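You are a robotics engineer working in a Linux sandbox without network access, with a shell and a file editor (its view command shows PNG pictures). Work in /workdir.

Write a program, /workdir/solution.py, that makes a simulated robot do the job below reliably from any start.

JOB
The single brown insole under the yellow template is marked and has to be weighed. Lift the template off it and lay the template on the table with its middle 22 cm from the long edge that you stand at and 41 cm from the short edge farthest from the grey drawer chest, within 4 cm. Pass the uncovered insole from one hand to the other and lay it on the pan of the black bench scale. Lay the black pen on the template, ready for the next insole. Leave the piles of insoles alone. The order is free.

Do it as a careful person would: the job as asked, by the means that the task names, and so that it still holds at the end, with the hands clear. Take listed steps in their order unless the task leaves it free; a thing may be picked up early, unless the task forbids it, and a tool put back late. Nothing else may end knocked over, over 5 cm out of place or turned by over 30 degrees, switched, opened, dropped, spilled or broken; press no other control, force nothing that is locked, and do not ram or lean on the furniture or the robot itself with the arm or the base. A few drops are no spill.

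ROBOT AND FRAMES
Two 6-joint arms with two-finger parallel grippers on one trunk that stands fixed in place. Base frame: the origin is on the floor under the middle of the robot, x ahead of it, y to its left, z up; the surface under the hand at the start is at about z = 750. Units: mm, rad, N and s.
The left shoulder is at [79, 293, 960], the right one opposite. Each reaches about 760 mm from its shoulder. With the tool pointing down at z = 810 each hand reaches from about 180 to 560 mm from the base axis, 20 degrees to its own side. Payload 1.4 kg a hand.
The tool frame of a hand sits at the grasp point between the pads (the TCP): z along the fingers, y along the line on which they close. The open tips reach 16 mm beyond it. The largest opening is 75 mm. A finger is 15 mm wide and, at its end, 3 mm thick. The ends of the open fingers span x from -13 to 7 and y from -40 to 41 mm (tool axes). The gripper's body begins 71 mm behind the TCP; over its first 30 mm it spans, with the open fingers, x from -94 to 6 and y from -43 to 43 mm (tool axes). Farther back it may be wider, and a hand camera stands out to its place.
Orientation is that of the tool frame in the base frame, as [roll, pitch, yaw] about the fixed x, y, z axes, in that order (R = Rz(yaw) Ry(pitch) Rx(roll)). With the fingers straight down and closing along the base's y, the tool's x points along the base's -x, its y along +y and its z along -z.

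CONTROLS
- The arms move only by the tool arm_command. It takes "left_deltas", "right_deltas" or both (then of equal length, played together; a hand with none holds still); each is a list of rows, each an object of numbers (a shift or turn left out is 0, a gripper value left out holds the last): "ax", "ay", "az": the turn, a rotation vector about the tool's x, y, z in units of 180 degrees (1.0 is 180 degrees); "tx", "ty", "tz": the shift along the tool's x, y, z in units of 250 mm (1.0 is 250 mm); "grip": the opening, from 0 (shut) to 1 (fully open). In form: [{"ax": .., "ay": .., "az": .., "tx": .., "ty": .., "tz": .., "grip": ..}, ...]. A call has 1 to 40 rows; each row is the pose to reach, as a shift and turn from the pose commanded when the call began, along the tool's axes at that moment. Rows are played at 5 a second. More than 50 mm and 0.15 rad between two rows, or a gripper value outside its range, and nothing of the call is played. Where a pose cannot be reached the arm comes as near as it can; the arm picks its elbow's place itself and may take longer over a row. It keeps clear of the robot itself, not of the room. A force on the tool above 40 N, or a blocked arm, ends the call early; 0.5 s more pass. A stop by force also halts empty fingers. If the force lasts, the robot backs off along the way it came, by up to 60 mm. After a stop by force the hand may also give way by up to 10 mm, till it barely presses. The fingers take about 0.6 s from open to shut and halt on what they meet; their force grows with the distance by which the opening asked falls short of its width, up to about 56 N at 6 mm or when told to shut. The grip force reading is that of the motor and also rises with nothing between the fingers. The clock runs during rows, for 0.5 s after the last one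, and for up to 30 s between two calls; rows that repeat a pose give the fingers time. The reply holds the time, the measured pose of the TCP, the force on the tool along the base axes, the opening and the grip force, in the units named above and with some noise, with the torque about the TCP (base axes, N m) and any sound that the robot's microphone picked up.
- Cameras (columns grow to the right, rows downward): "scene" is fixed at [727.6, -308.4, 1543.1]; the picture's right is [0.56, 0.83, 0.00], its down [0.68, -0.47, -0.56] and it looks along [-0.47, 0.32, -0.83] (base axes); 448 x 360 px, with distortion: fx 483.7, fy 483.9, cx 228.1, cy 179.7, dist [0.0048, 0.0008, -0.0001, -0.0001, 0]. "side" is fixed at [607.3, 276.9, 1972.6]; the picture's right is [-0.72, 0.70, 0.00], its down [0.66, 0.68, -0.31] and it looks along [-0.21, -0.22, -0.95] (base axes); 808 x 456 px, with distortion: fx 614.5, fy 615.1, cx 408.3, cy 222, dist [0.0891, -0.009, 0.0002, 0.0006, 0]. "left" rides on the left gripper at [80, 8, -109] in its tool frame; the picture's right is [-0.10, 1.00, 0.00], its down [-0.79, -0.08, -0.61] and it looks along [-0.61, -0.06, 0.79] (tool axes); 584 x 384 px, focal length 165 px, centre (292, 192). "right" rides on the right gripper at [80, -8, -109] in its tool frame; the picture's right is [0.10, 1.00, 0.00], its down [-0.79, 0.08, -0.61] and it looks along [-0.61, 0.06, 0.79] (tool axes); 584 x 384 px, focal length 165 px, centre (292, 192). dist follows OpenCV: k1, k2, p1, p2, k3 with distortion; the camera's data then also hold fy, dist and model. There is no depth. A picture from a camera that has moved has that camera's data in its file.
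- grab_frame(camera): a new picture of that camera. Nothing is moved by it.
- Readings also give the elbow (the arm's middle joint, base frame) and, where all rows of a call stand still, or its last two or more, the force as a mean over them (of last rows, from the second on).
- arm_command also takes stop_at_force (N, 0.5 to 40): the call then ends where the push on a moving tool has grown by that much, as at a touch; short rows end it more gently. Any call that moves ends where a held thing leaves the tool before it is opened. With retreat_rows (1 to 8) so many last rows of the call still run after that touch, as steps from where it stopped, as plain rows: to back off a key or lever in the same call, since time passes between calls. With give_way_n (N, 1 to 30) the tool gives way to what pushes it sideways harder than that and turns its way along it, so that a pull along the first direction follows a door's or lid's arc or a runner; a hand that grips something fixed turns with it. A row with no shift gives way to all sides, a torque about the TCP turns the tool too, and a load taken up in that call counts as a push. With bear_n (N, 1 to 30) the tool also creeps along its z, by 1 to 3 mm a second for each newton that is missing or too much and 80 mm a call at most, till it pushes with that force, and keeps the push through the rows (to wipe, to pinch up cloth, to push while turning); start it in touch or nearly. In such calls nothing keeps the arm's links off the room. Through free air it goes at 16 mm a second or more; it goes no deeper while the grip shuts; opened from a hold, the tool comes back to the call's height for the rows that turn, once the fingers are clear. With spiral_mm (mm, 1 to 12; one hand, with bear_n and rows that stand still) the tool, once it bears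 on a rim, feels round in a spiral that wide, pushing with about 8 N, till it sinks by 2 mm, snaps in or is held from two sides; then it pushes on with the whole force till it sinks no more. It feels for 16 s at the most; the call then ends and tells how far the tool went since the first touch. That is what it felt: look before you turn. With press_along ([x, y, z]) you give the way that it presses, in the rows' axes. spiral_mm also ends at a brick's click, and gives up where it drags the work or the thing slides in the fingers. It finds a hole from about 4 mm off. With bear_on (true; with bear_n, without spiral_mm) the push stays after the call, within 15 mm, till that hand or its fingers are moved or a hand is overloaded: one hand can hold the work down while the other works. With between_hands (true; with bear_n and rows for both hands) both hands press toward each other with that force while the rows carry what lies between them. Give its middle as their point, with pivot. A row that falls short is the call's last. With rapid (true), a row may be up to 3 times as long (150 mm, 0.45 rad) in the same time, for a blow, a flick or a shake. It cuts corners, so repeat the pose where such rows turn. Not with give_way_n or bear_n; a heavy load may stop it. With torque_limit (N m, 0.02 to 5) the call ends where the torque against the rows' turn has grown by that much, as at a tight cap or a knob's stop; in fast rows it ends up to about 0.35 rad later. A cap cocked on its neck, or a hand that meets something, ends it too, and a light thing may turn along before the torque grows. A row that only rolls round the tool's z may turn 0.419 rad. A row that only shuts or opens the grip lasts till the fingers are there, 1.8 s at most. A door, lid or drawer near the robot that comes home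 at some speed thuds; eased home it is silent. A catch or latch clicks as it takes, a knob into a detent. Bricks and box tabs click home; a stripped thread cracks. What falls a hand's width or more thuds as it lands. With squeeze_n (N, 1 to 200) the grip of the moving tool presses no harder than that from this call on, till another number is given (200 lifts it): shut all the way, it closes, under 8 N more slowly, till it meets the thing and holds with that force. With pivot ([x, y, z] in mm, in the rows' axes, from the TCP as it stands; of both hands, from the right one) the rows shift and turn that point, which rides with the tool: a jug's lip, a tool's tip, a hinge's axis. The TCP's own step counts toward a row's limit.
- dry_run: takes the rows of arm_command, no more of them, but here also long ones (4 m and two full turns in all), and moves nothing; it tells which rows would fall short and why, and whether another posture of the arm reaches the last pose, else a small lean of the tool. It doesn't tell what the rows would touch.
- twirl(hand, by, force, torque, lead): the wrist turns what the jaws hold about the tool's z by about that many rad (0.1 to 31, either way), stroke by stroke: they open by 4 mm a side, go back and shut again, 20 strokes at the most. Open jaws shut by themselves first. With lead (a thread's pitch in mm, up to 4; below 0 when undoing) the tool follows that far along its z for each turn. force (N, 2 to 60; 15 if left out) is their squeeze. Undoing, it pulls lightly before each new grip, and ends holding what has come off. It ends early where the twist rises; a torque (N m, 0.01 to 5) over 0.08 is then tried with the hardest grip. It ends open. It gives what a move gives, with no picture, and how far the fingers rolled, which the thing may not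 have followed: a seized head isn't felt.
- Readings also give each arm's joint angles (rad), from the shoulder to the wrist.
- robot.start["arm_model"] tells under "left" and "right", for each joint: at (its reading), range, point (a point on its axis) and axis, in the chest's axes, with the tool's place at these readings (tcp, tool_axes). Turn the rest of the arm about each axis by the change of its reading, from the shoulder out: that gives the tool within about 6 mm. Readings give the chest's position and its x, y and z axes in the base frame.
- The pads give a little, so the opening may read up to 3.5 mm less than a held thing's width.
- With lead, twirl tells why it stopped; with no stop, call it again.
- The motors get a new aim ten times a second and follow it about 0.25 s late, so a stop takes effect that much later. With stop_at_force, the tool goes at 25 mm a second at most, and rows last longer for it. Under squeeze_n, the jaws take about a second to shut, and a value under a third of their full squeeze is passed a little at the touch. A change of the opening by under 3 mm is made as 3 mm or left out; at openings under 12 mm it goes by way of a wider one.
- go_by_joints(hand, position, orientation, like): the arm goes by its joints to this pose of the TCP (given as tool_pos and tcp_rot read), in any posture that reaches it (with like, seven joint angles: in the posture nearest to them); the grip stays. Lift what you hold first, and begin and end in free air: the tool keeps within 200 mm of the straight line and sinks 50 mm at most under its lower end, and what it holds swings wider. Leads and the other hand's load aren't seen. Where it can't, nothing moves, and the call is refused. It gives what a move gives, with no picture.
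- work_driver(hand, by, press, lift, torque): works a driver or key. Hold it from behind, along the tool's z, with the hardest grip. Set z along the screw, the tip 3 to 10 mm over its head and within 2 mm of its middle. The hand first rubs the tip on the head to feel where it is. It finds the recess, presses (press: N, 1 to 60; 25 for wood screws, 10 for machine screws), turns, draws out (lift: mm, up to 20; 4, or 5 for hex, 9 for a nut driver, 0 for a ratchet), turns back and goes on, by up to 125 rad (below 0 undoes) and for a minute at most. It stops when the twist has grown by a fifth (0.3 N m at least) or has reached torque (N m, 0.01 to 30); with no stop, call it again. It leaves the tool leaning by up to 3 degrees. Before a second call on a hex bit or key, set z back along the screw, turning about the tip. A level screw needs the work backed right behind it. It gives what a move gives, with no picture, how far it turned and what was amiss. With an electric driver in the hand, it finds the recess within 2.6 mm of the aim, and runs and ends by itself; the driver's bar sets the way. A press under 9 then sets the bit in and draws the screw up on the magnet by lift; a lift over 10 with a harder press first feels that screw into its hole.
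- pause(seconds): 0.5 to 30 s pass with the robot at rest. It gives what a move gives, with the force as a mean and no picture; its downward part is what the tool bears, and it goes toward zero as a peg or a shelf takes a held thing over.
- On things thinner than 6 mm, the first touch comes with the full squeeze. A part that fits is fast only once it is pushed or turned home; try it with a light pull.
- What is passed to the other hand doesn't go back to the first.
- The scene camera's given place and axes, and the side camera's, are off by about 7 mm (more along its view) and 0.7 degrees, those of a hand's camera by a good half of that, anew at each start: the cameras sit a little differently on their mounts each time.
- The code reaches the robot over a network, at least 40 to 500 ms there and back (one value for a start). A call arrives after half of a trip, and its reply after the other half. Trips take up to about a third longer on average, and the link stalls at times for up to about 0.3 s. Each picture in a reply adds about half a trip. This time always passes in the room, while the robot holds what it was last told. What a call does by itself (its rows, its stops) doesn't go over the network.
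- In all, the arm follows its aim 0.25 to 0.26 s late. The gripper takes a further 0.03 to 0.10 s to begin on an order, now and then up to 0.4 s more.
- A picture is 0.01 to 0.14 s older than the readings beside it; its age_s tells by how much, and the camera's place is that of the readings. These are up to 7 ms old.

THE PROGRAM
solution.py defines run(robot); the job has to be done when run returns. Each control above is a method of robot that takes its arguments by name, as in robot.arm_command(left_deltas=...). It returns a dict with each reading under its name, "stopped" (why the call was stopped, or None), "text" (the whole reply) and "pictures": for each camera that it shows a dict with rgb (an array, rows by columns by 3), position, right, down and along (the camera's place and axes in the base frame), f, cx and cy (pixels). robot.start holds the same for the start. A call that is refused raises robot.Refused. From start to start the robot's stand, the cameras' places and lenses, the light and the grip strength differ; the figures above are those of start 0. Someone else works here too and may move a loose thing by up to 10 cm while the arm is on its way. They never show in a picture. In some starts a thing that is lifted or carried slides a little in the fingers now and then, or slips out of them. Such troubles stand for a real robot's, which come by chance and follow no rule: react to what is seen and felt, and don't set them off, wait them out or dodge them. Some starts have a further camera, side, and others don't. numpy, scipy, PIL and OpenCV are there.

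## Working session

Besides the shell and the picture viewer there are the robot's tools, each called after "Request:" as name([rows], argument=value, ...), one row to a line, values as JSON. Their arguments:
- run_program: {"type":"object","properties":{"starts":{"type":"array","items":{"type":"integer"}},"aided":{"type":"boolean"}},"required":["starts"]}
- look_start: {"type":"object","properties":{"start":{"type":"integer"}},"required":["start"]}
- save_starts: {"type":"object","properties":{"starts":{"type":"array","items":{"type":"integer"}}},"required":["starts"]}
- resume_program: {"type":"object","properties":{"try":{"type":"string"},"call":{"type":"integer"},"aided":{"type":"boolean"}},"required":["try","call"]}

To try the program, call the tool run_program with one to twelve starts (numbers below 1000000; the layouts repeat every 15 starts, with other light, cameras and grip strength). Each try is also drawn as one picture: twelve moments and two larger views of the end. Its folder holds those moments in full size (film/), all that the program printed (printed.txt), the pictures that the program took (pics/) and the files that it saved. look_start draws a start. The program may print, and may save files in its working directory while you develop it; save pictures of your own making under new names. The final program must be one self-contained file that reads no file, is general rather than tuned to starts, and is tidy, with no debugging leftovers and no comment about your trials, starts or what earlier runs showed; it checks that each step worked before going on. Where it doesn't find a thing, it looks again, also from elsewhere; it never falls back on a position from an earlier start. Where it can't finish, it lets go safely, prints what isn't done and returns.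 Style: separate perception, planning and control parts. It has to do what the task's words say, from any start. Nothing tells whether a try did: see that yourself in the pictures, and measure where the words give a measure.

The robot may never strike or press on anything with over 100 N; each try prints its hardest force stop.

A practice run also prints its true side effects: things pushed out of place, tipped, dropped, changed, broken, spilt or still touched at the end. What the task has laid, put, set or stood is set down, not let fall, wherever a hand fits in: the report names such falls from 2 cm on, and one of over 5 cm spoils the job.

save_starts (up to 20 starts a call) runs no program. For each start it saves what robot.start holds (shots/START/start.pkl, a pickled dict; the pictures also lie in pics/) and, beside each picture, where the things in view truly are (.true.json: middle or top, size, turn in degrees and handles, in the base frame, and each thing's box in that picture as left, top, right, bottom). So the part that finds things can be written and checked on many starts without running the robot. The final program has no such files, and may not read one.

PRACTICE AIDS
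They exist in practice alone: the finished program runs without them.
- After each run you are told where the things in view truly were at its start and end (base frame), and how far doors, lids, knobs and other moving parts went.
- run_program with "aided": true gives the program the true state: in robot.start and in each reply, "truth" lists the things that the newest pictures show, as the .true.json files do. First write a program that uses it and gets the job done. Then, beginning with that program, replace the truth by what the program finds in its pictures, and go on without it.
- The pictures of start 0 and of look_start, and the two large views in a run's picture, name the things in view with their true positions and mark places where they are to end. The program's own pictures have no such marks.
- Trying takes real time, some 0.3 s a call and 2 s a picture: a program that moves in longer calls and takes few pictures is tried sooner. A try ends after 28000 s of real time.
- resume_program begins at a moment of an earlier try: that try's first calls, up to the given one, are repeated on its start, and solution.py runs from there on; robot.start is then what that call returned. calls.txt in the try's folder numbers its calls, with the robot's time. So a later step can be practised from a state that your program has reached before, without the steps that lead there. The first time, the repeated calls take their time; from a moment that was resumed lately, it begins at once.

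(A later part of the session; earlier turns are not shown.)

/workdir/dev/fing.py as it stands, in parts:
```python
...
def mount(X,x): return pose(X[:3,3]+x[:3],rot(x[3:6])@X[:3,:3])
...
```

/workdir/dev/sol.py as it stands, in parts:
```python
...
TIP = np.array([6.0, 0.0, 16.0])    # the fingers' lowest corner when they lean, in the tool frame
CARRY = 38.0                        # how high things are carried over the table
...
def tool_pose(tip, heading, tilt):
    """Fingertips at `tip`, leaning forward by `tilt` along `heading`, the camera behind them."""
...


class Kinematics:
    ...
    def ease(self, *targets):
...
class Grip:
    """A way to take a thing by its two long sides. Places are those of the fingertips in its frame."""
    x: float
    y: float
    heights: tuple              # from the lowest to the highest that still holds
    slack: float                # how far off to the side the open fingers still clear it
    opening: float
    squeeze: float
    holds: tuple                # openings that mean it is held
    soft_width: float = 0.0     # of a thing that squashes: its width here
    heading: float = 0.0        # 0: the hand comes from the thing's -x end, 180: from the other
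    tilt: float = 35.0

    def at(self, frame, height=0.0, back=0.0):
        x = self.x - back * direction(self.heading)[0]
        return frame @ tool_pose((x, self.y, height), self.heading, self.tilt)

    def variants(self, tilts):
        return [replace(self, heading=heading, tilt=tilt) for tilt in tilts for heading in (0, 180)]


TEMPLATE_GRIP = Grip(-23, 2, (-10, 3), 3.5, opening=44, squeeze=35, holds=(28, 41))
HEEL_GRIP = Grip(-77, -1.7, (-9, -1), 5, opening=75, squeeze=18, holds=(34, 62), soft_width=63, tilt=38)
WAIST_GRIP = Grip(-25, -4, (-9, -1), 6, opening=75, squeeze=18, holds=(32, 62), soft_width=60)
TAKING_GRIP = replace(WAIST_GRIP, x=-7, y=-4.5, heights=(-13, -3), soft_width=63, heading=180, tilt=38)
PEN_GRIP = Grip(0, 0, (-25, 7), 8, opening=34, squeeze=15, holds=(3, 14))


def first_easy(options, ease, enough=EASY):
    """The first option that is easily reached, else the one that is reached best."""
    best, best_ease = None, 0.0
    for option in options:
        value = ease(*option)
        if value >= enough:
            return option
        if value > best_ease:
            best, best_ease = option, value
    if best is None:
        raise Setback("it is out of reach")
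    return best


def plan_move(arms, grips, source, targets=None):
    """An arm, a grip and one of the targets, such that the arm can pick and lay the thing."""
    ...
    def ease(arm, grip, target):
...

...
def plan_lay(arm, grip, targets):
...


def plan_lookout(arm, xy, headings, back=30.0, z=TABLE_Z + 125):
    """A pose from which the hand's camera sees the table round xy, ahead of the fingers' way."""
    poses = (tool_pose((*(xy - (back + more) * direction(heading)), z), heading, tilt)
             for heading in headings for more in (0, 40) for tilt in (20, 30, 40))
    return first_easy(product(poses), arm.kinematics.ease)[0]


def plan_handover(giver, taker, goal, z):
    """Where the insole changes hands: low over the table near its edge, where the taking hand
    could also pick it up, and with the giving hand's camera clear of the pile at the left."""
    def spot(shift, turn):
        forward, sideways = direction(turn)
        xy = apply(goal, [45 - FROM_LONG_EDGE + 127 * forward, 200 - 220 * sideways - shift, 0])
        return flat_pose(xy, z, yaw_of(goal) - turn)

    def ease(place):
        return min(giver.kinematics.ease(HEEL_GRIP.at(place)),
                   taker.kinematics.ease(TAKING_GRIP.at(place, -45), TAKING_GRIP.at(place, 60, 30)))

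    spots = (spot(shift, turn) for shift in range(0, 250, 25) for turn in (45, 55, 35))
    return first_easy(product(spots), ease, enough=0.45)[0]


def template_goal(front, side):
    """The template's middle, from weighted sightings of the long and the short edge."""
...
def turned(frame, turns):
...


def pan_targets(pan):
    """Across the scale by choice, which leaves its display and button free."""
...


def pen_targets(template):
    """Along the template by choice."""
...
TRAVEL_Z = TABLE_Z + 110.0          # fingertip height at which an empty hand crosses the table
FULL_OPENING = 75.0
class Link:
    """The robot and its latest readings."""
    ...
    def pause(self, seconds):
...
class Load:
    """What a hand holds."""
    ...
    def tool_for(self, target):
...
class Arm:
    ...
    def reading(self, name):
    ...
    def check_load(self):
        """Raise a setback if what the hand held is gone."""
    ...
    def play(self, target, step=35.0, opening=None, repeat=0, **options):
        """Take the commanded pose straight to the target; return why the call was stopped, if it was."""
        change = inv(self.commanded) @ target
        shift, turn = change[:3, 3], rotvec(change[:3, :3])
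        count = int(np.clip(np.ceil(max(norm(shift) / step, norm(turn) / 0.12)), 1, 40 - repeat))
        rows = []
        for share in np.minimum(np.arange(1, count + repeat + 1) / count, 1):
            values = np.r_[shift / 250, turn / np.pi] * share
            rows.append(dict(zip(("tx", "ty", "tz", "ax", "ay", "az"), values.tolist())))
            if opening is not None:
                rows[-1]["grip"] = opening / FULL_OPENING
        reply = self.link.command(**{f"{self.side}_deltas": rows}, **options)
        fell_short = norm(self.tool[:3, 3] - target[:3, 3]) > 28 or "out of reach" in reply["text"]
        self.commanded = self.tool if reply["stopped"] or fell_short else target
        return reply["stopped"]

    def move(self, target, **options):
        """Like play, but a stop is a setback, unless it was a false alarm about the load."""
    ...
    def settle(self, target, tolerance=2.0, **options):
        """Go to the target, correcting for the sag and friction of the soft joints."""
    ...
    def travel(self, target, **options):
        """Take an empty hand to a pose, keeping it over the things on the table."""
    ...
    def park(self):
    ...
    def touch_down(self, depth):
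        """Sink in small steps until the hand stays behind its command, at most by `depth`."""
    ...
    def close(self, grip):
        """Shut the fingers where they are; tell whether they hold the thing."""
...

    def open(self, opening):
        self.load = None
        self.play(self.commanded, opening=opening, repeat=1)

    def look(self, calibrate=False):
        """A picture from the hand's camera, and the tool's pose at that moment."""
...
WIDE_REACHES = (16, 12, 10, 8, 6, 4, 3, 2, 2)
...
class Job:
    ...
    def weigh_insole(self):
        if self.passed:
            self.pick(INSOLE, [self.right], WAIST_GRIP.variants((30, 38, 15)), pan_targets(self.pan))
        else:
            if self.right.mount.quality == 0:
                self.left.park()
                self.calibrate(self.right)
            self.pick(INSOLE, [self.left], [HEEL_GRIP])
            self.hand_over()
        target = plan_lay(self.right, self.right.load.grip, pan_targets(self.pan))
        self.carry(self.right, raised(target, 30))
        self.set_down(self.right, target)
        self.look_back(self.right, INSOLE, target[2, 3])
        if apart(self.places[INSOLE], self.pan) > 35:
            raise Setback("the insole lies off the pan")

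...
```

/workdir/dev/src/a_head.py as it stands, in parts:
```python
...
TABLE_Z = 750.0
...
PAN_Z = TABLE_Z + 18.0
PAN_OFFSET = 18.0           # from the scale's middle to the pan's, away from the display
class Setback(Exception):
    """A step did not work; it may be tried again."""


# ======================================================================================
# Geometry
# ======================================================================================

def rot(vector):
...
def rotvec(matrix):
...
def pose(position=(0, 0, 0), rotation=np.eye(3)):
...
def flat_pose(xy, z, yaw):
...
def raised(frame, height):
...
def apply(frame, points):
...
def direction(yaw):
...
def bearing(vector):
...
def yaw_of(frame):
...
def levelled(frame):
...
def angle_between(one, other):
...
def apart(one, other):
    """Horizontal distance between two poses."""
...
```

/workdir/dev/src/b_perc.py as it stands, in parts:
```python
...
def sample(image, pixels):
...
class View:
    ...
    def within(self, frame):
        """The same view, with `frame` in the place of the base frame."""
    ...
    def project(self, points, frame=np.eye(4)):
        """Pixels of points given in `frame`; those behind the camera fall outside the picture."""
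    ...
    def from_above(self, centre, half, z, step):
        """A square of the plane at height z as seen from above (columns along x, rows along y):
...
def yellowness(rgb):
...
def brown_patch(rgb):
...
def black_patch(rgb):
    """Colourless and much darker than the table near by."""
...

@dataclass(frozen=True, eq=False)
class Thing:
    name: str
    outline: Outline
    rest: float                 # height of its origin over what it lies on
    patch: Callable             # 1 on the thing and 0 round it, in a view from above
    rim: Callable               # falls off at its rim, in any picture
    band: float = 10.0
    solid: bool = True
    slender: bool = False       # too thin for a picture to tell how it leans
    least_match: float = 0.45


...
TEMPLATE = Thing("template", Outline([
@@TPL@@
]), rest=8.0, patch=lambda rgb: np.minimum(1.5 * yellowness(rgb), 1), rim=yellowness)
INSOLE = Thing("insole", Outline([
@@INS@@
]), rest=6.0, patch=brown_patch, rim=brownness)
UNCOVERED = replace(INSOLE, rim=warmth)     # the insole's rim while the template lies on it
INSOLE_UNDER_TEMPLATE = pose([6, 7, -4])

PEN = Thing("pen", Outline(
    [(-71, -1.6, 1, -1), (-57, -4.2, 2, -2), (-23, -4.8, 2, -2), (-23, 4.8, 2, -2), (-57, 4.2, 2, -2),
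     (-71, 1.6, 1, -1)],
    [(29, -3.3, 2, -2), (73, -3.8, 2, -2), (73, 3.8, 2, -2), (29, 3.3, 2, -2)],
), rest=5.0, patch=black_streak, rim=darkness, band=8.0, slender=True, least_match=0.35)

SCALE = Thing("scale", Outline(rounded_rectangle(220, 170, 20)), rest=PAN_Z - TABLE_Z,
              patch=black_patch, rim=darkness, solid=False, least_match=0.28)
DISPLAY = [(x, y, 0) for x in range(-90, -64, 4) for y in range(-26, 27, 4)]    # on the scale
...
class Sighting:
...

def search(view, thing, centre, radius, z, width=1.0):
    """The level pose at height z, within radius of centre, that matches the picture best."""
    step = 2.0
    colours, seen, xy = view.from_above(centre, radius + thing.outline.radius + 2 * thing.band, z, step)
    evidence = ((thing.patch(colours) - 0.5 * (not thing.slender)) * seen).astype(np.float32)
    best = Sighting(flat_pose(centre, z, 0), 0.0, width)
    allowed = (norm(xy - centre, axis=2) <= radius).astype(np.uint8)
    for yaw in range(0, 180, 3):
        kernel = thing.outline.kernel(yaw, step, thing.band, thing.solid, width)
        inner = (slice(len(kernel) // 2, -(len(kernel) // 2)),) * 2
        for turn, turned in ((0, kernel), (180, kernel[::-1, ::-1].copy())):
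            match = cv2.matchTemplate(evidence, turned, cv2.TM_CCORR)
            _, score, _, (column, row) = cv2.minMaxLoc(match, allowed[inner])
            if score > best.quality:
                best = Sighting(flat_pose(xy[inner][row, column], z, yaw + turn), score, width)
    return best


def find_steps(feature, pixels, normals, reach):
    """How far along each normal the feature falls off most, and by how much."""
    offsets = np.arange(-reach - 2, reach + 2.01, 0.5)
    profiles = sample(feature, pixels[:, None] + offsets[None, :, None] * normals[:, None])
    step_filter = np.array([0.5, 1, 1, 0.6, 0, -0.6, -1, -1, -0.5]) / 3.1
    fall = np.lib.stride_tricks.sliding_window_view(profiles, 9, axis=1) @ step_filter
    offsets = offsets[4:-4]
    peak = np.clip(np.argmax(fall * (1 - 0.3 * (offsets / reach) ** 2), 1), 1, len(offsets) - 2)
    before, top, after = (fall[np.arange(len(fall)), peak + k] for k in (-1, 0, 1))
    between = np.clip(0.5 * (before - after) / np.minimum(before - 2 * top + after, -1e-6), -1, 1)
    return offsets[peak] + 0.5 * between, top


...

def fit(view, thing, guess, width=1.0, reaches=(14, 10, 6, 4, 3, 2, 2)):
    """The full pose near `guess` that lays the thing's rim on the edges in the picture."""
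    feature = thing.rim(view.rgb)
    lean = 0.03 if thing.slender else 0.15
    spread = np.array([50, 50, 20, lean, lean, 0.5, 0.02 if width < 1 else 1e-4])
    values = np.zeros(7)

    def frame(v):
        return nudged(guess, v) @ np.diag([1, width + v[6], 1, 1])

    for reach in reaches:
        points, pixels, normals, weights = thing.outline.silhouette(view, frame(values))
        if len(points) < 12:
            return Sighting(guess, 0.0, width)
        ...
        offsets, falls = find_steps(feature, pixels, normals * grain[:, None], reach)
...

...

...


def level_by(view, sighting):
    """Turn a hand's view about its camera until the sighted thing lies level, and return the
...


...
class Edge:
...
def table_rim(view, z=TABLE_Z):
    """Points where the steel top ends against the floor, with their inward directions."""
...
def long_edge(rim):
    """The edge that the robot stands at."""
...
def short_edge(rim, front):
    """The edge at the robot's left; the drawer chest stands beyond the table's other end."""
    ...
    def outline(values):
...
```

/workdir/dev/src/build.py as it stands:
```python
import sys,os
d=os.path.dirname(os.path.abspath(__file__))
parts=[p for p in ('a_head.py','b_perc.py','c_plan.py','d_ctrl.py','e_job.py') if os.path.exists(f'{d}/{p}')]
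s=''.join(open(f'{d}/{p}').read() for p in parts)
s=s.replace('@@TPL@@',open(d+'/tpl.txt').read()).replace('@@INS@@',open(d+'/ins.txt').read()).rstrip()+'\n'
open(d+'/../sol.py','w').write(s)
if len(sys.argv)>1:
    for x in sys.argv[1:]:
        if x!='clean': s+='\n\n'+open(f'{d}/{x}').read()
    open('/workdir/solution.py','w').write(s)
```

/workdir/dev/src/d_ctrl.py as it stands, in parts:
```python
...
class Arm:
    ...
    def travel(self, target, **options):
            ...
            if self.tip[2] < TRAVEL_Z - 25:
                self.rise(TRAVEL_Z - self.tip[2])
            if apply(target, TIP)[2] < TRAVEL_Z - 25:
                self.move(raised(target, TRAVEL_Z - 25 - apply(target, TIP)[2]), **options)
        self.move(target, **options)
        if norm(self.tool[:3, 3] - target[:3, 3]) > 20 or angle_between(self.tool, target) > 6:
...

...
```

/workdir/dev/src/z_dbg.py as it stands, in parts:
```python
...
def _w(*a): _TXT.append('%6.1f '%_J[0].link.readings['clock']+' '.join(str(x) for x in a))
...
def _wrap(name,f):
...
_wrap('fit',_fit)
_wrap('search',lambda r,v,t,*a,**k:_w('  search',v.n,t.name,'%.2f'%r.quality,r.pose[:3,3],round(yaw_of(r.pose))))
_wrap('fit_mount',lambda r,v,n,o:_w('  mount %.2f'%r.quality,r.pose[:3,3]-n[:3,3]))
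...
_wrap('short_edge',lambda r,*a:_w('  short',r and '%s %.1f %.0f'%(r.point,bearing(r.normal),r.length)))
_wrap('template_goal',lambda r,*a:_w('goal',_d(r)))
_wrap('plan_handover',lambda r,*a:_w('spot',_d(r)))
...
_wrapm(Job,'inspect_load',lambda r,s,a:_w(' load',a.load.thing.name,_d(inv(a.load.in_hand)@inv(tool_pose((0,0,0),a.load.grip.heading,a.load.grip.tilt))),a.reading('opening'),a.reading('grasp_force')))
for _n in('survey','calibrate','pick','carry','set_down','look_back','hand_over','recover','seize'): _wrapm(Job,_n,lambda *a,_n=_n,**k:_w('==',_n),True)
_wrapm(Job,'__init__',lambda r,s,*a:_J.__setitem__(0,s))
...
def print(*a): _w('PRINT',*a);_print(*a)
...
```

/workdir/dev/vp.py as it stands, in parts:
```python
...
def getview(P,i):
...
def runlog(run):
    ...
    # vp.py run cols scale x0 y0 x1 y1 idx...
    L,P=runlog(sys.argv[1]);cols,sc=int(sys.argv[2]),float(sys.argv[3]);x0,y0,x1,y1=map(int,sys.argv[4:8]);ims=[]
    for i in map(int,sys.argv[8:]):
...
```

View /workdir/dev/out/t.png

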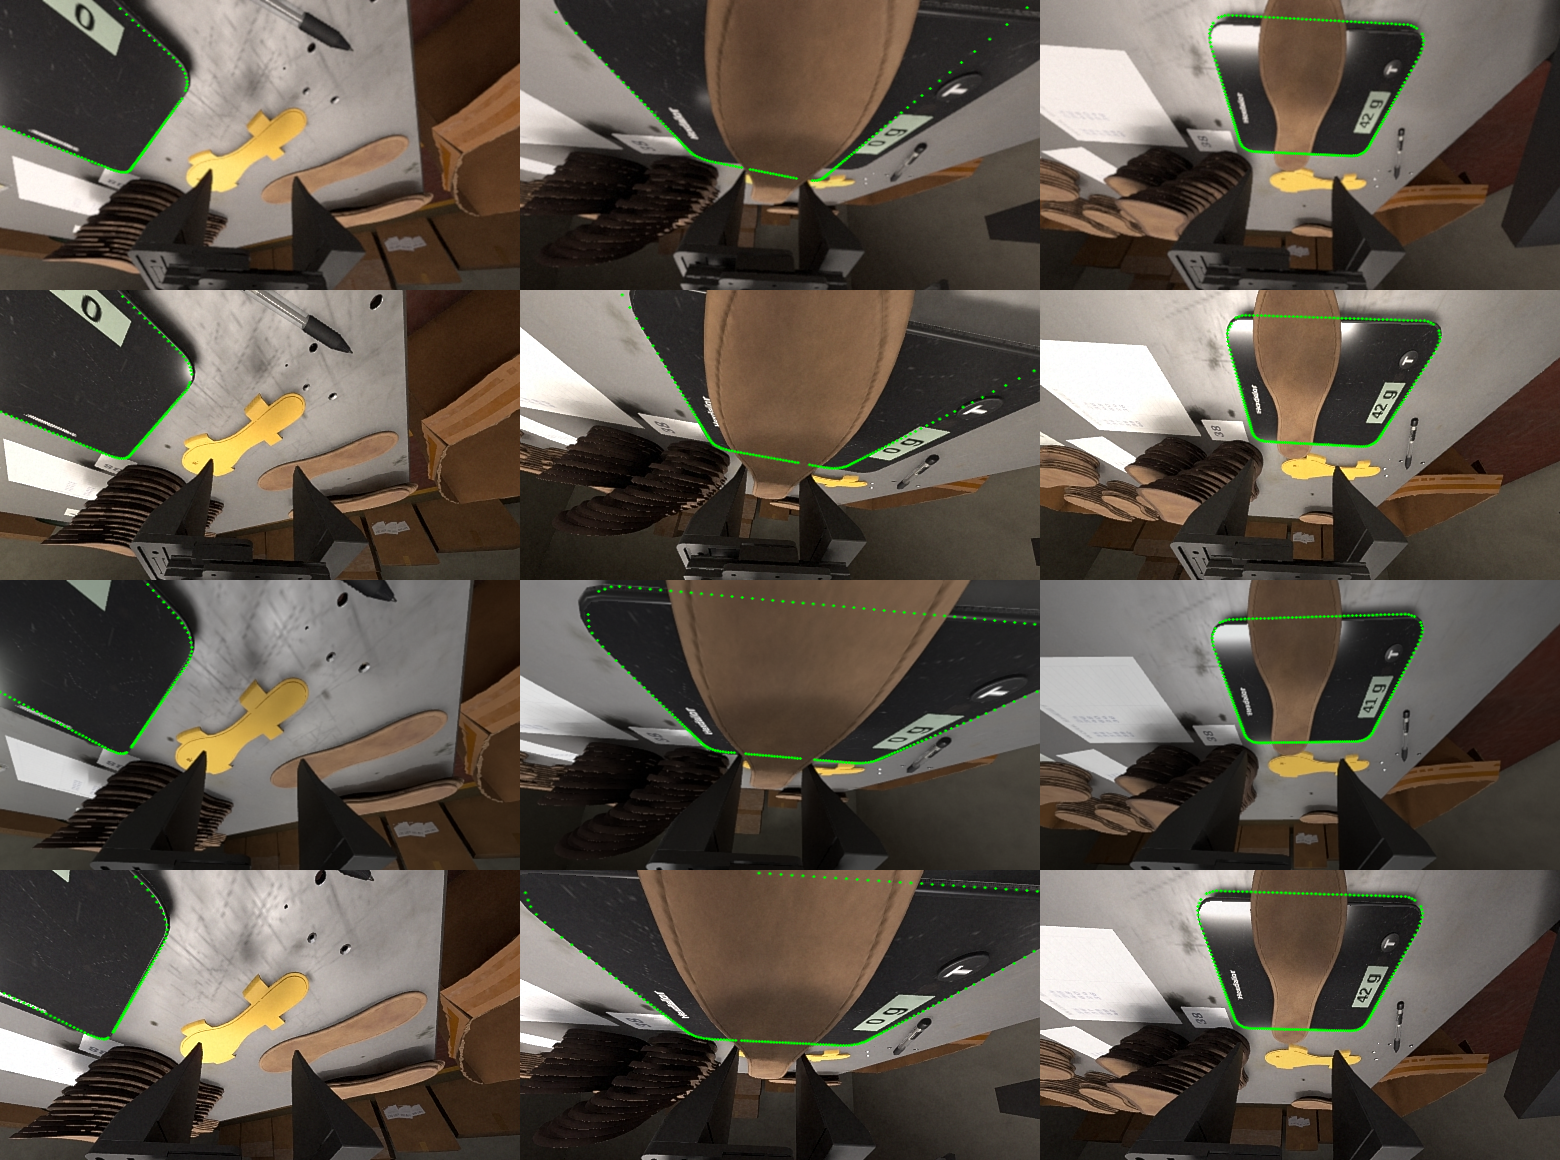

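```bash
cd /workdir/dev/src; cat tpl.txt ins.txt | cut -c1-130; python3 - <<'E'
def sub(f,a,b):
    s=open(f).read(); assert s.count(a)==1,(f,a,s.count(a)); open(f,'w').write(s.replace(a,b))
def between(f,a,b,new):
    s=open(f).read();i=s.index(a);j=s.index(b,i) if b else len(s);open(f,'w').write(s[:i]+new+s[j:])
P='b_perc.py'
sub(P,'''    least_match: float = 0.45
''','''    symmetric: bool = False     # its ends look much alike
    least_match: float = 0.4    # of a search, to be worth a closer look
    least_fit: float = 0.7      # of a fit, to be believed
''')
sub(P,'band=8.0, slender=True, least_match=0.35)','band=8.0, slender=True, symmetric=True,\n    least_match=0.3, least_fit=0.6)')
sub(P,'solid=False, least_match=0.28)','solid=False, symmetric=True,\n              least_match=0.25, least_fit=0.45)')
between(P,'def search(','def find_steps','''def search(view, thing, centre, radius, z, width=1.0):
    """The level poses at height z, within radius of centre, that match the picture; best first."""
    step = 2.0
    colours, seen, xy = view.from_above(centre, radius + thing.outline.radius + 2 * thing.band, z, step)
    evidence = ((thing.patch(colours) - 0.5 * (not thing.slender)) * seen).astype(np.float32)
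    scores, yaws = 0.0, 0
    for yaw in range(0, 180, 3):
        kernel = thing.outline.kernel(yaw, step, thing.band, thing.solid, width)
        for turn, turned_kernel in ((0, kernel), (180, kernel[::-1, ::-1].copy())):
            match = cv2.matchTemplate(evidence, turned_kernel, cv2.TM_CCORR)
            scores, yaws = np.maximum(scores, match), np.where(match > scores, yaw + turn, yaws)
    border = len(kernel) // 2
    xy = xy[border:-border, border:-border]
    scores[norm(xy - centre, axis=2) > radius] = 0
    found = []
    while len(found) < 3 and scores.max() > thing.least_match:
        peak = np.unravel_index(scores.argmax(), scores.shape)
        found.append(Sighting(flat_pose(xy[peak], z, yaws[peak]), scores[peak], width))
        scores[norm(xy - xy[peak], axis=2) < 50] = 0
    return found


''')
between(P,'def level_by(','# ======','''def identify(view, thing, expected, z, radius=160.0, width=1.0):
    """The thing in a hand's view, at about height z and near its expected pose, or None."""
    guesses = [expected]
    for match in search(view, thing, expected[:2, 3], radius, z, width):
        flipped = thing.symmetric and angle_between(match.pose, expected) > 90
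        guesses.append(match.pose @ flat_pose((0, 0), 0, 180 * flipped))
    fits = [fit(view, thing, guess, width, WIDE_REACHES) for guess in guesses]
    too_high = 45 if thing.slender else 24      # and the top of a pile is higher than that
    fits = [one for one in fits if one.quality > thing.least_fit and -30 < one.pose[2, 3] - z < too_high]
    return max(fits, key=lambda one: one.quality, default=None)


def level_by(view, sighting):
    """Turn a hand's view about its camera until the sighted thing lies level, and return the
    height at which that thing then lies."""
    eye = view.camera[:3, 3]
    turn = pose(eye) @ pose(rotation=rot(np.cross(sighting.pose[:3, 2], [0, 0, 1]))) @ pose(-eye)
    view.camera = turn @ view.camera
    return (turn @ sighting.pose)[2, 3]


def pan_of(view, scale):
    """The pan's pose, with its x pointing away from the scale's pale green display."""
    def green(frame):
        return np.mean(sample(view.rgb, view.project(DISPLAY, frame)[None])[0] @ [-0.5, 1, -0.5])

    ends = (scale, scale @ flat_pose((0, 0), 0, 180))
    return levelled(max(ends, key=green) @ pose([PAN_OFFSET, 0, 0]))


def crowding(view, thing, tool, opening):
    """For the fingers at +y and -y of a tool pose, how much of the room they need is taken:
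    at their tips by the template or the scale, higher up by a pile."""
    low = black_patch(view.rgb) > 0.6
    if thing is not TEMPLATE:
        low |= yellowness(view.rgb) > 0.6
    high = brown_patch(view.rgb) > 0.5

    def share(taken, sign, rises):
        points = [(6 - rise * across, sign * (opening / 2 + 8 + 0.29 * rise), 16 - rise)
                  for rise in rises for across in np.linspace(0, 1, 6)]
        return sample(taken * view.free, view.project(points, tool)[None]).mean()

    return [max(share(low, sign, (0, 5, 10)), share(high, sign, range(25, 56, 5))) for sign in (1, -1)]


''')
sub(P,'''@dataclass
class Sighting:''','''WIDE_REACHES = (16, 12, 10, 8, 6, 4, 3, 2, 2)   # pixels within which a fit seeks edges, round by round


@dataclass
class Sighting:''')
sub(P,'reaches=(14, 10, 6, 4, 3, 2, 2)','reaches=(14, 10, 6, 4, 3, 2, 2)')
C='c_plan.py'
sub(C,'''    tilt: float = 35.0

    def at(self, frame, height=0.0, back=0.0):
        x = self.x - back * direction(self.heading)[0]
        return frame @ tool_pose((x, self.y, height), self.heading, self.tilt)
''','''    tilt: float = 35.0
    roll: float = 0.0           # about the thing's x

    def at(self, frame, height=0.0, back=0.0):
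        tip = (self.x - back * direction(self.heading)[0], self.y, height)
        return frame @ pose(tip, rot([np.radians(self.roll), 0, 0])) @ tool_pose((0, 0, 0), self.heading, self.tilt)
''')
sub(C,'(-10, 3), 3.5','(-10, 5.5), 3.5')
sub(C,'PEN_GRIP = Grip(0, 0, (-25, 7), 8, opening=34, squeeze=15, holds=(3, 14))\n','''PEN_GRIP = Grip(0, 0, (-25, 7), 8, opening=34, squeeze=15, holds=(3, 14))
NARROW_PEN_GRIP = replace(PEN_GRIP, opening=22, slack=5)
FINGERTIP = Grip(15, 0, (-10, 4), 12, opening=4, squeeze=15, holds=(0, 0), tilt=20)     # to slide a thing with
''')
between(C,'def plan_lookout','def plan_handover','''def plan_lookout(arms, xy, headings, back=30.0, z=TABLE_Z + 125):
    """An arm, and a pose from which its camera sees the table round xy, ahead of the fingers' way."""
    poses = [tool_pose((*(xy - (back + more) * direction(heading)), z), heading, tilt)
             for heading in headings for more in (0, 40, 100) for tilt in (20, 30, 40)]
    return first_easy(product(arms, poses), lambda arm, lookout: arm.kinematics.ease(lookout))


''')
sub(C,'raise Setback("it is out of reach")','raise OutOfReach("it is out of reach")')
sub('a_head.py','''    """A step did not work; it may be tried again."""
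''','''    """A step did not work; it may be tried again."""


class OutOfReach(Setback):
    """No arm gets to the pose."""
''')
D='d_ctrl.py'
sub(D,'rows[-1]["grip"] = opening / FULL_OPENING','rows[-1]["grip"] = min(opening / FULL_OPENING, 1.0)')
sub(D,'''    def open(self, opening):''','''    def slide(self, shift):
        """Press the fingertips a little harder on what they touch, and draw it along."""
        self.move(raised(self.commanded, -10))
        self.move(pose(shift) @ self.commanded, step=6)
        self.rise(70, step=20)

    def open(self, opening):''')
E
cat > e_job.py <<'E'
# ======================================================================================
# The job
# ======================================================================================

WORK_AREA = np.array([450.0, 0.0]), 400.0       # middle and radius of what the hands can get at
CAMERA_TRUST = {"left": 1.0, "side": 0.6, "scene": 0.1}
GOOD_FIT = 0.6                                  # of a thing that is followed from picture to picture
TRIES = 8
TASKS = {
    TEMPLATE: "laying the template at its place on the table",
    INSOLE: "passing the insole from hand to hand onto the scale",
    PEN: "laying the pen on the template",
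}


class Job:
    def __init__(self, robot):
        self.link = Link(robot)
        self.left, self.right = self.arms = Arm(self.link, "left"), Arm(self.link, "right")
        self.fixed_cameras = [name for name in ("side", "scene") if name in robot.start["pictures"]]
        self.places = {}        # where a hand's camera last saw each thing
        self.goal = self.pan = None
        self.passed = False     # whether the insole has changed hands
        self.laid = set()       # the things that have been laid, and not been found amiss since
        self.tries = dict.fromkeys(TASKS, 0)

    # ---- looking

    def overview(self):
        """The fixed cameras' views, with the hands out of their way."""
        for arm in self.arms:
            arm.park()
        return {name: self.link.view(name) for name in self.fixed_cameras}

    def look_from(self, arms, xy, headings, **where):
        """Take one of the hands to a lookout; return its arm and its view."""
        arm, lookout = plan_lookout(arms, np.asarray(xy), headings, **where)
        for other in self.arms:
            if other is not arm:
                other.park()
        arm.travel(lookout, opening=FULL_OPENING)
        return arm, arm.look(calibrate=True)[0]

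    def surveys(self):
        """Groups of views of the work area: the fixed cameras', then the hands' from several places."""
        yield self.overview().values()
        for arm, xy in ((self.left, (470, 120)), (self.right, (420, -80)), (self.left, (560, 220)),
                        (self.right, (380, -220)), (self.left, (560, 20))):
            yield [self.look_from([arm], xy, (-30, 0), z=TABLE_Z + 200)[1]]

    def candidates(self, thing):
        """Poses where a thing may lie, the likeliest first."""
        if thing in self.places:
            yield self.places[thing]
        offered = []
        for views in self.surveys():
            found = [one for view in views for one in search(view, thing, *WORK_AREA, TABLE_Z + thing.rest)]
            for one in sorted(found, key=lambda one: -one.quality)[:4]:
                if all(apart(one.pose, other) > 50 for other in offered):
                    offered.append(one.pose)
                    yield one.pose

    def sight(self, view, thing, expected):
        """Note where a hand's view shows a thing that lies near `expected`; tell whether it does."""
        on_scale = thing is not SCALE and self.pan is not None and apart(expected, self.pan) < 100
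        found = identify(view, thing, expected, (PAN_Z if on_scale else TABLE_Z) + thing.rest)
        if found:
            self.places[thing] = levelled(found.pose) if thing.slender else found.pose
        return found is not None

    def locate(self, thing, arms, turn=0.0):
        """Find a thing with a hand's camera, by choice looking along it turned by `turn`.
        Return that arm and its view."""
        for expected in self.candidates(thing):
            for again in (True, False):
                headings = yaw_of(expected) + turn + np.array([0, 180, 90, -90])
                try:
                    arm, view = self.look_from(arms, expected[:2, 3], headings)
                except OutOfReach:
                    break
                if not self.sight(view, thing, expected):
                    break
                found = self.places[thing]
                if not again or (apart(found, expected) < 45 and angle_between(found, expected) < 20):
                    return arm, view
                expected = found
        raise Setback(f"the {thing.name} is not to be seen")

    def follow(self, arm, thing, width=1.0):
        """Refit a thing that the hand is closing in on; return the fingertips' place in its frame."""
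        view, tool = arm.look()
        last = self.places[thing]
        now = fit(view, thing, last, width)
        if now.quality < GOOD_FIT or apart(now.pose, last) > 25:
            raise Setback(f"the {thing.name} has moved")
        self.places[thing] = levelled(now.pose) if thing.slender else now.pose
        return apply(inv(self.places[thing]) @ tool, TIP)

    def inspect_load(self, arm):
        """See how the held thing sits in the fingers now; return the view."""
        arm.check_load()
        load = arm.load
        view, tool = arm.look()
        width = min(arm.reading("opening") / load.grip.soft_width, 1) if load.grip.soft_width else 1.0
        now = fit(view, load.thing, tool @ load.in_hand, width)
        if now.quality > GOOD_FIT:
            load.in_hand, load.width = inv(tool) @ now.pose, now.width
        self.places[load.thing] = tool @ load.in_hand
        return view

    def measure_table(self):
        """Work out the template's place from the table's long edge and its short edge at the left."""
        fronts, sides = [], []

        def note(rim, camera):
            front = long_edge(rim)
            side = short_edge(rim, front or fronts[0][0]) if front or fronts else None
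            for edge, edges in ((front, fronts), (side, sides)):
                if edge:
                    edges.append((edge, CAMERA_TRUST[camera]))

        for camera, view in self.overview().items():
            note(table_rim(view), camera)
        self.locate(TEMPLATE, [self.left])
        template = self.places[TEMPLATE]
        ahead = bearing(fronts[0][0].normal) if fronts else yaw_of(template)
        for aside, back in ((70, 95), (130, 95), (40, 160), (100, 200)):
            xy = template[:2, 3] + aside * direction(ahead + 90)
            _, view = self.look_from([self.left], xy, (ahead, ahead + 20), back=back, z=TABLE_Z + 170)
            z = TABLE_Z
            if self.sight(view, TEMPLATE, template):
                beneath = fit(view, UNCOVERED, self.places[TEMPLATE] @ INSOLE_UNDER_TEMPLATE)
                if beneath.quality > GOOD_FIT:
                    z = level_by(view, beneath) - INSOLE.rest
            note(table_rim(view, z), "left")
            if all(sum(trust for _, trust in edges) > 0.5 for edges in (fronts, sides)):
                break
        if not (fronts and sides):
            raise Setback("the table's corner is not to be seen")
        self.goal = template_goal(fronts, sides)
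        self.places[INSOLE] = levelled(template) @ INSOLE_UNDER_TEMPLATE

    def find_pan(self):
        _, view = self.locate(SCALE, [self.right], 90)
        self.pan = pan_of(view, self.places[SCALE])

    def calibrate(self, arm):
        """Show the fingers to their camera against the bare table."""
        for shift in (0, 50, -50):
            if arm.mount.quality < 0.8:
                xy = apply(self.goal, [shift - 70, -30, 0])[:2]
                self.look_from([arm], xy, (0, -30, 30), back=0, z=TABLE_Z + 85)

    # ---- handling

    def line_up(self, arm, thing, grip, heights, slope=0.0, width=1.0):
        """Bring the open fingers down over the thing in stages, looking at each."""
        for height in (*heights, heights[-1], heights[-1]):
            last = height == heights[-1]
            arm.settle(grip.at(self.places[thing], height, slope * (height - heights[-1])),
                       1.2 if last else 3.0, opening=grip.opening)
            for other in self.arms:
                other.check_load()
            tip = self.follow(arm, thing, width)
            if last and abs(tip[1] - grip.y) < grip.slack / 3 and abs(tip[2] - height) < 3:
                break
        return tip

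    def reach_down(self, arm, thing, grip):
        """Lower the fingers on a lying thing until they touch; return their place in its frame."""
        top = grip.heights[1]
        tip = self.line_up(arm, thing, grip, (top + 40, top + 14, top + 6))
        arm.touch_down(tip[2] - grip.heights[0])
        return self.follow(arm, thing)

    def seize(self, arm, thing, grip, tip, haven):
        """Shut the fingers on a thing that they stand astride of."""
        if abs(tip[1] - grip.y) > grip.slack or tip[2] > grip.heights[1]:
            raise Setback(f"the fingers are not astride the {thing.name}")
        place = self.places[thing]
        in_hand = inv(arm.tool) @ place
        if not arm.close(grip):
            raise Setback(f"the fingers missed the {thing.name}")
        lean = rotvec((inv(levelled(place)) @ place)[:3, :3])
        arm.load = Load(thing, grip, in_hand, rot(np.clip(lean, -0.07, 0.07)), haven)

    def slide_clear(self, arm, thing, grip, view):
        """If something leaves a finger no room beside a flat thing, slide the thing away from it
        under the fingertips, and tell that it did."""
        plus, minus = crowding(view, thing, grip.at(self.places[thing], -thing.rest), grip.opening)
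        if thing.slender or max(plus, minus) < max(0.1, 2 * min(plus, minus)):
            return False
        away = np.sign(minus - plus) * direction(grip.heading)[0]
        self.reach_down(arm, thing, replace(FINGERTIP, y=10 * away, roll=-15 * away, heading=grip.heading))
        shift = 50 * away * levelled(self.places[thing])[:3, 1]
        arm.slide(shift)
        self.places[thing] = pose(shift) @ self.places[thing]
        return True

    def pick(self, thing, arms, grips, targets=None):
        """Lift a thing with a grip that also serves one of the targets; return the arm and that target."""
        looking, view = self.locate(thing, arms, grips[0].heading)
        for slides in range(4):
            place = self.places[thing]
            arm, grip, target = plan_move(arms, grips, place, targets)
            if arm is not looking or angle_between(arm.tool, grip.at(place)) > 35:
                looking, view = self.locate(thing, [arm], grip.heading)
            if slides == 3 or not self.slide_clear(arm, thing, grip, view):
                break
            looking, view = self.locate(thing, [arm], grip.heading)
        tip = self.reach_down(arm, thing, grip)
        self.seize(arm, thing, grip, tip, levelled(self.places[thing]))
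        arm.settle(raised(arm.tool, CARRY), 6, step=12)
        self.inspect_load(arm)
        return arm, target

    def carry(self, arm, target):
        """Take the load to a pose in the air, and return the hand's view from there."""
        for _ in range(3):
            wanted = arm.load.tool_for(target)
            if angle_between(wanted, arm.load.grip.at(target)) > 18:
                raise Setback(f"the {arm.load.thing.name} hangs askew")
            if wanted[2, 3] > arm.tool[2, 3] + 8:
                arm.settle(raised(arm.tool, wanted[2, 3] - arm.tool[2, 3]), 5)
            arm.settle(wanted, 4, step=25)
            view = self.inspect_load(arm)
            again = arm.load.tool_for(target)
            if norm(again[:3, 3] - wanted[:3, 3]) < 6 and angle_between(again, wanted) < 3:
                break
        return view

    def set_down(self, arm, target):
        """Lower the load until it rests, let go and draw the hand up."""
        load = arm.load
        arm.settle(load.tool_for(raised(target, 16)), 2.5, step=15)
        if not arm.touch_down(45):
            raise Setback(f"there is nothing under the {load.thing.name}")
        self.places[load.thing] = arm.tool @ load.in_hand
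        arm.move(raised(arm.commanded, 4))
        arm.open(load.grip.opening + 4)
        arm.rise(70, step=20)

    def hand_over(self):
        """Pass the insole from the left hand, which holds its heel, to the right hand."""
        giver, taker, grip = self.left, self.right, TAKING_GRIP
        self.carry(giver, plan_handover(giver, taker, self.goal, giver.load.haven[2, 3] + CARRY))
        place = self.places[INSOLE]
        taker.travel(grip.at(levelled(place), 100, 50), opening=FULL_OPENING)
        giver.check_load()
        seen = identify(taker.look()[0], HELD_INSOLE, place, place[2, 3], 60, giver.load.width)
        if seen is None:
            raise Setback("the right hand does not see the insole in the left")
        self.places[INSOLE] = seen.pose
        tip = self.line_up(taker, INSOLE, grip, (45, 14, np.mean(grip.heights)), 0.5, seen.width)
        self.seize(taker, INSOLE, grip, tip, plan_lay(taker, grip, pan_targets(self.pan)))
        self.passed = True
        giver.open(FULL_OPENING)
        giver.move(giver.tool @ pose([0, 0, -80]), step=20)
        giver.park()
        self.inspect_load(taker)

    def recover(self):
        """Put down what the hands hold, and lift them clear."""
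        for arm in sorted(self.arms, key=lambda arm: (arm.load is not None, arm is self.right)):
            try:
                if arm.load is not None:
                    arm.settle(arm.load.tool_for(raised(arm.load.haven, 30)), 6, step=20)
                    self.set_down(arm, arm.load.haven)
            except Setback as setback:
                print(f"Setback in putting down: {setback}.")
            try:
                if arm.load is not None or arm.tip[2] < TRAVEL_Z - 25:
                    arm.open(max(arm.reading("opening") + 20, 44))
                    arm.rise(max(TRAVEL_Z - arm.tip[2], 20), step=20)
                if any(other.load for other in self.arms):
                    arm.park()
            except Setback as setback:
                print(f"Setback in drawing back: {setback}.")

    # ---- the steps and their checks

    def lay_template(self):
        if self.goal is None:
            self.measure_table()
        arm, target = self.pick(TEMPLATE, self.arms, TEMPLATE_GRIP.variants((35, 40)),
                                turned(self.goal, (0, 10, 20, -10)))
        self.carry(arm, raised(target, CARRY))
        self.set_down(arm, target)

    def check_template(self):
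        self.locate(TEMPLATE, self.arms)
        if apart(self.places[TEMPLATE], self.goal) > 22:
            raise Setback("the template lies off its place")

    def lay_insole(self):
        if self.pan is None:
            self.find_pan()
            self.calibrate(self.right)
        if self.passed:
            self.pick(INSOLE, [self.right], TAKING_GRIP_VARIANTS, pan_targets(self.pan))
        else:
            self.pick(INSOLE, [self.left], [HEEL_GRIP])
            self.hand_over()
        target = plan_lay(self.right, self.right.load.grip, pan_targets(self.pan))
        self.carry(self.right, raised(target, 30))
        self.set_down(self.right, target)

    def check_insole(self):
        _, view = self.locate(INSOLE, [self.right], 180)
        if self.sight(view, SCALE, self.places[SCALE]):
            self.pan = pan_of(view, self.places[SCALE])
        else:
            self.find_pan()
        if apart(self.places[INSOLE], self.pan) > 35:
            raise Setback("the insole lies off the pan")

    def lay_pen(self):
        template = levelled(self.places[TEMPLATE])
        grip = PEN_GRIP if self.tries[PEN] < 3 else replace(NARROW_PEN_GRIP, x=15 * (self.tries[PEN] % 3 - 1))
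        arm, target = self.pick(PEN, self.arms, grip.variants((30, 38)), pen_targets(template))
        view = self.carry(arm, raised(target, CARRY - 5))
        if not self.sight(view, TEMPLATE, self.places[TEMPLATE]):
            raise Setback("the template is not to be seen")
        self.set_down(arm, levelled(self.places[TEMPLATE]) @ inv(template) @ target)
        self.link.pause(2.0)

    def check_pen(self):
        _, view = self.locate(TEMPLATE, self.arms)
        template = self.places[TEMPLATE]
        for pen in search(view.within(template), PEN, (10, 0), 70, 2 + PEN.rest):
            if abs(pen.pose[1, 3]) < 17 and fit(view, PEN, template @ pen.pose).quality > PEN.least_fit:
                self.places[PEN] = levelled(template @ pen.pose)
                return
        raise Setback("the pen does not lie on the template")

    def see_to(self, thing, lay, check):
        """Lay a thing unless it has been laid, and check it; try again after a setback."""
        while thing in self.laid or self.tries[thing] < TRIES:
            try:
                if thing not in self.laid:
                    self.tries[thing] += 1
                    lay()
                check()
                self.laid.add(thing)
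                return
            except Setback as setback:
                print(f"Setback in {TASKS[thing]}: {setback}.")
                self.laid.discard(thing)
                self.recover()

    def work(self):
        """Go through the steps until a whole round of them finds nothing left to do."""
        while True:
            before = dict(self.tries)
            self.see_to(TEMPLATE, self.lay_template, self.check_template)
            if TEMPLATE in self.laid:
                self.see_to(INSOLE, self.lay_insole, self.check_insole)
                self.see_to(PEN, self.lay_pen, self.check_pen)
            if self.tries == before:
                return

    def finish(self):
        """Leave the hands empty and clear, and say how things stand."""
        self.recover()
        for arm in self.arms:
            try:
                arm.park()
            except Setback as setback:
                print(f"Setback in drawing back: {setback}.")
        for thing, task in TASKS.items():
            print("Done:" if thing in self.laid else "NOT done:", task)


def run(robot):
    job = Job(robot)
    try:
        job.work()
    finally:
        job.finish()
E
python3 - <<'E'
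def sub(f,a,b):
    s=open(f).read(); assert s.count(a)==1,(f,a,s.count(a)); open(f,'w').write(s.replace(a,b))
sub('e_job.py','TAKING_GRIP_VARIANTS','WAIST_GRIP.variants((30, 38, 15))')
sub('b_perc.py','INSOLE_UNDER_TEMPLATE =','HELD_INSOLE = replace(INSOLE, least_match=0.3, least_fit=0.55)     # squashed, and partly hidden\nINSOLE_UNDER_TEMPLATE =')
sub('c_plan.py','WAIST_GRIP = Grip(-25, -4, (-9, -1), 6, opening=75, squeeze=18, holds=(32, 62), soft_width=60)','WAIST_GRIP = Grip(-25, -4, (-9, 0), 6, opening=75, squeeze=18, holds=(32, 62), soft_width=60, heading=180)')
sub('c_plan.py','soft_width=63, heading=180, tilt=38)','soft_width=63, tilt=38)')
sub('c_plan.py','(-77, -1.7, (-9, -1)','(-77, -1.7, (-9, 0)')
sub('c_plan.py','return [replace(self, heading=heading, tilt=tilt) for tilt in tilts for heading in (0, 180)]','return [replace(self, heading=self.heading + turn, tilt=tilt) for tilt in tilts for turn in (0, 180)]')
Z='z_dbg.py'
sub(Z,"_w('  search',v.n,t.name,'%.2f'%r.quality,r.pose[:3,3],round(yaw_of(r.pose)))","_w('  search',v.n,t.name,*['%.2f %s %d;'%(x.quality,x.pose[:2,3],round(yaw_of(x.pose))) for x in r])")
sub(Z,"('survey','calibrate','pick','carry','set_down','look_back','hand_over','recover','seize')","('measure_table','calibrate','pick','carry','set_down','check_template','check_insole','check_pen','hand_over','recover','seize')")
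sub(Z,"_wrap('template_goal'","_wrap('crowding',lambda r,*a:_w('crowd %.2f %.2f'%tuple(r)))\n_wrap('template_goal'")
sub('../vp.py','x0,y0,x1,y1=map','x0,y0,x1,y1=map')
E
python3 build.py z_dbg.py; cd /workdir; python3 -m pyflakes dev/sol.py 2>&1 | head; cat > dev/t6.py <<'E'
from vp import *
import time
np.set_printoptions(precision=1,suppress=True,linewidth=200)
d=lambda M:'%s %s'%(M[:3,3],np.degrees(Rotation.from_matrix(M[:3,:3]).as_euler('xyz')))
L,P=runlog('014_start101')
for i in (12,13):
    v=getview(P,i);t=time.time()
    for m in search(v,INSOLE,np.array([620,220.]),160,756):
        f=fit(v,INSOLE,m.pose,1,WIDE_REACHES);print(i,'%.2f'%m.quality,d(m.pose),'%.2f'%f.quality,d(f.pose),crowding(v,INSOLE,HEEL_GRIP.at(f.pose,-6),75))
    print(time.time()-t)
v=getview(P,12);f=fit(v,INSOLE,flat_pose((680,275),785,-47),1,WIDE_REACHES);print('pile',f.quality,d(f.pose))
v=getview(P,3);f=identify(v,TEMPLATE,flat_pose((572,169),758,-45),758);print(f.quality,crowding(v,TEMPLATE,TEMPLATE_GRIP.at(f.pose,-8),44))
E
cd dev; python3 t6.py
```

```text
    (-115.5, 1, 0.8, -0.2), (-114.7, -3.6, 0.8, -0.2), (-113.1, -8.4, 1, -0.1),
    (-108.7, -14.4, 1.3, 0.2), (-100.3, -19, 1.9, 0.8), (-90, -19.6, 2.6, 1.5),
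    (-80, -19.7, 3.3, 2.2), (-80, -32.9, 3.3, 2.2), (-80, -34.4, 2.4, -3.2, -2.3),
    (-52.4, -31.3, 4.2, -1.4, -2.3), (-52.4, -29.8, 5.1, 4), (-52.4, -18.4, 5.1, 4),
    (-39.9, -17.1, 4.8, 3.8), (-25, -15.9, 3.5, 2.5), (-10.1, -16.8, 2.7, 1.7),
    (-0.1, -18.8, 1.9, 0.8), (10.2, -21.6, 1.1, 0.1), (15.8, -25.2, 0.8, -0.2),
    (15.8, -34.8, 0.8, -0.2), (15.8, -36.3, 0, -5.7, -2.3), (30, -43.1, -0.7, -6.3, -2.3),
    (45, -47.9, -0.8, -6.5, -2.3), (58.4, -49.1, -0.8, -6.4, -2.3), (58.4, -47.6, 0.1, -0.9),
    (58.4, -39.5, 0.1, -0.9), (70.1, -40.1, 0.1, -1), (85.1, -36.9, 0, -1),
    (100.5, -29.6, 0.1, -0.9), (111.2, -18.9, 0.2, -0.8), (114.3, -10.1, 0.3, -0.8),
    (115.5, -2, 0.3, -0.7), (113.7, 9.3, 0.3, -0.8), (107.3, 20.2, 0.2, -0.8),
    (99.8, 26.7, 0.1, -0.9), (92.1, 32.2, 0, -1), (92.1, 39.4, 0, -1),
    (92.1, 40.9, -0.9, -6.5, 2.3), (80, 45.4, -0.8, -6.5, 2.3), (65, 48.1, -0.8, -6.4, 2.3),
    (47.1, 48.8, -0.8, -6.4, 2.3), (47.1, 47.3, 0.1, -1), (47.1, 39.9, 0.1, -1),
    (34.7, 36.6, 0, -1), (19.8, 31, 0.7, -0.4), (4.8, 25, 1.4, 0.4), (-10.1, 20.9, 2.7, 1.7),
    (-25, 19.6, 3.5, 2.5), (-43.1, 20.4, 4.9, 3.9), (-43.1, 34.4, 4.9, 3.9),
    (-43.1, 35.9, 4, -1.6, 2.3), (-64.7, 36.2, 3.5, -2.1, 2.3), (-64.7, 34.7, 4.4, 3.4),
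    (-64.7, 21.4, 4.4, 3.4), (-85, 21.9, 2.9, 1.9), (-100.2, 20.7, 1.9, 0.9),
    (-108.3, 16.4, 1.3, 0.3), (-113, 10.8, 1, -0.1), (-114.7, 5.6, 0.8, -0.2),    (-127, -1, 0.9, -1.1), (-125.7, -8.9, 1, -1.1), 
    (-114.1, -25.3, 1.6, -0.4), (-100.9, -31, 2.3, 0.2), (-85.7, -33.5, 3.4, 1.4),
    (-65.5, -33.1, 4.7, 2.7), (-45.4, -32.9, 5.1, 3.1), (-25.2, -33.2, 3.9, 1.8),
    (-5, -35.3, 2.4, 0.4), (15, -39.9, 1, -1), (35.2, -44.6, 0.2, -1.8), (60.5, -45.7, -0.1, -2.1),
    (80.4, -42.3, -0.1, -2.1), (100.8, -34, 0, -2), (117.1, -21, 0.1, -1.9),
    (125.4, -6.6, 0.2, -1.9), (127, 5, 0.2, -1.8), (125.3, 12.9, 0.2, -1.8),
    (121.6, 21.1, 0.2, -1.9), (111.5, 31.8, 0.1, -2), (96.1, 40.5, 0, -2.1),
    (75.8, 45.6, -0.1, -2.1), (60.4, 45.7, -0.1, -2.1), (43, 44.3, 0, -2.1), (25, 37.5, 0.6, -1.4),
    (5.1, 28.7, 1.6, -0.4), (-15.1, 24.9, 3.2, 1.1), (-30.3, 25.1, 4.2, 2.2),
    (-49.5, 27.3, 5.1, 3), (-70.6, 29.9, 4.6, 2.5), (-90.7, 30.2, 3, 1), (-105.7, 27.5, 2, 0),
    (-117.9, 20, 1.4, -0.6), (-125, 9, 1, -1),
python3.13: No module named pyflakes
12 0.75 [570. 186. 756.] [  0.   0. -48.] 1.00 [577.1 177.3 747.1] [  1.7   3.9 -48. ] [np.float32(0.0), np.float32(0.0)]
12 0.44 [716. 248. 756.] [  0.   0. -48.] 0.50 [664.5 269.3 805.5] [ -1.8   7.6 -46.1] [np.float32(0.0), np.float32(0.3627232)]
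12 0.43 [638. 114. 756.] [  0.   0. 138.] 0.36 [644.2  95.4 760.4] [-17.7  11.2 129.7] [np.float32(0.71307665), np.float32(0.03125)]
0.26298952102661133
13 0.49 [642. 200. 756.] [  0.   0. -45.] 1.00 [665.4 185.6 739.2] [  2.3   3.8 -43.9] [np.float32(0.67057294), np.float32(0.07435826)]
13 0.48 [606. 236. 756.] [  0.   0. -51.] 0.34 [613.1 232.  757.2] [ -7.7   2.9 -41.2] [np.float32(0.9161086), np.float32(0.13023159)]
0.22809171676635742
pile 0.5102354460336889 [637.1 279.6 826.2] [ -6.3   8.6 -44.4]
0.9785831249294337 [np.float32(0.0), np.float32(0.0)]
```

```bash
cd /workdir/dev/src; python3 - <<'E'
def sub(f,a,b):
    s=open(f).read(); assert s.count(a)==1,(f,a,s.count(a)); open(f,'w').write(s.replace(a,b))
sub('d_ctrl.py','''                self.rise(TRAVEL_Z - self.tip[2])
''','''                self.rise(TRAVEL_Z - self.tip[2])
            if angle_between(self.tool, target) > 110:
                self.move(self.parking)     # the short way round may lead past the wrist's limit
''')
sub('e_job.py','''        top = grip.heights[1]
''','''        top, place = grip.heights[1], self.places[thing]
        if angle_between(arm.tool, grip.at(place)) > 35:
            arm.travel(grip.at(place, 100))
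''')
E
python3 build.py z_dbg.py
```

```text
(no output)
```

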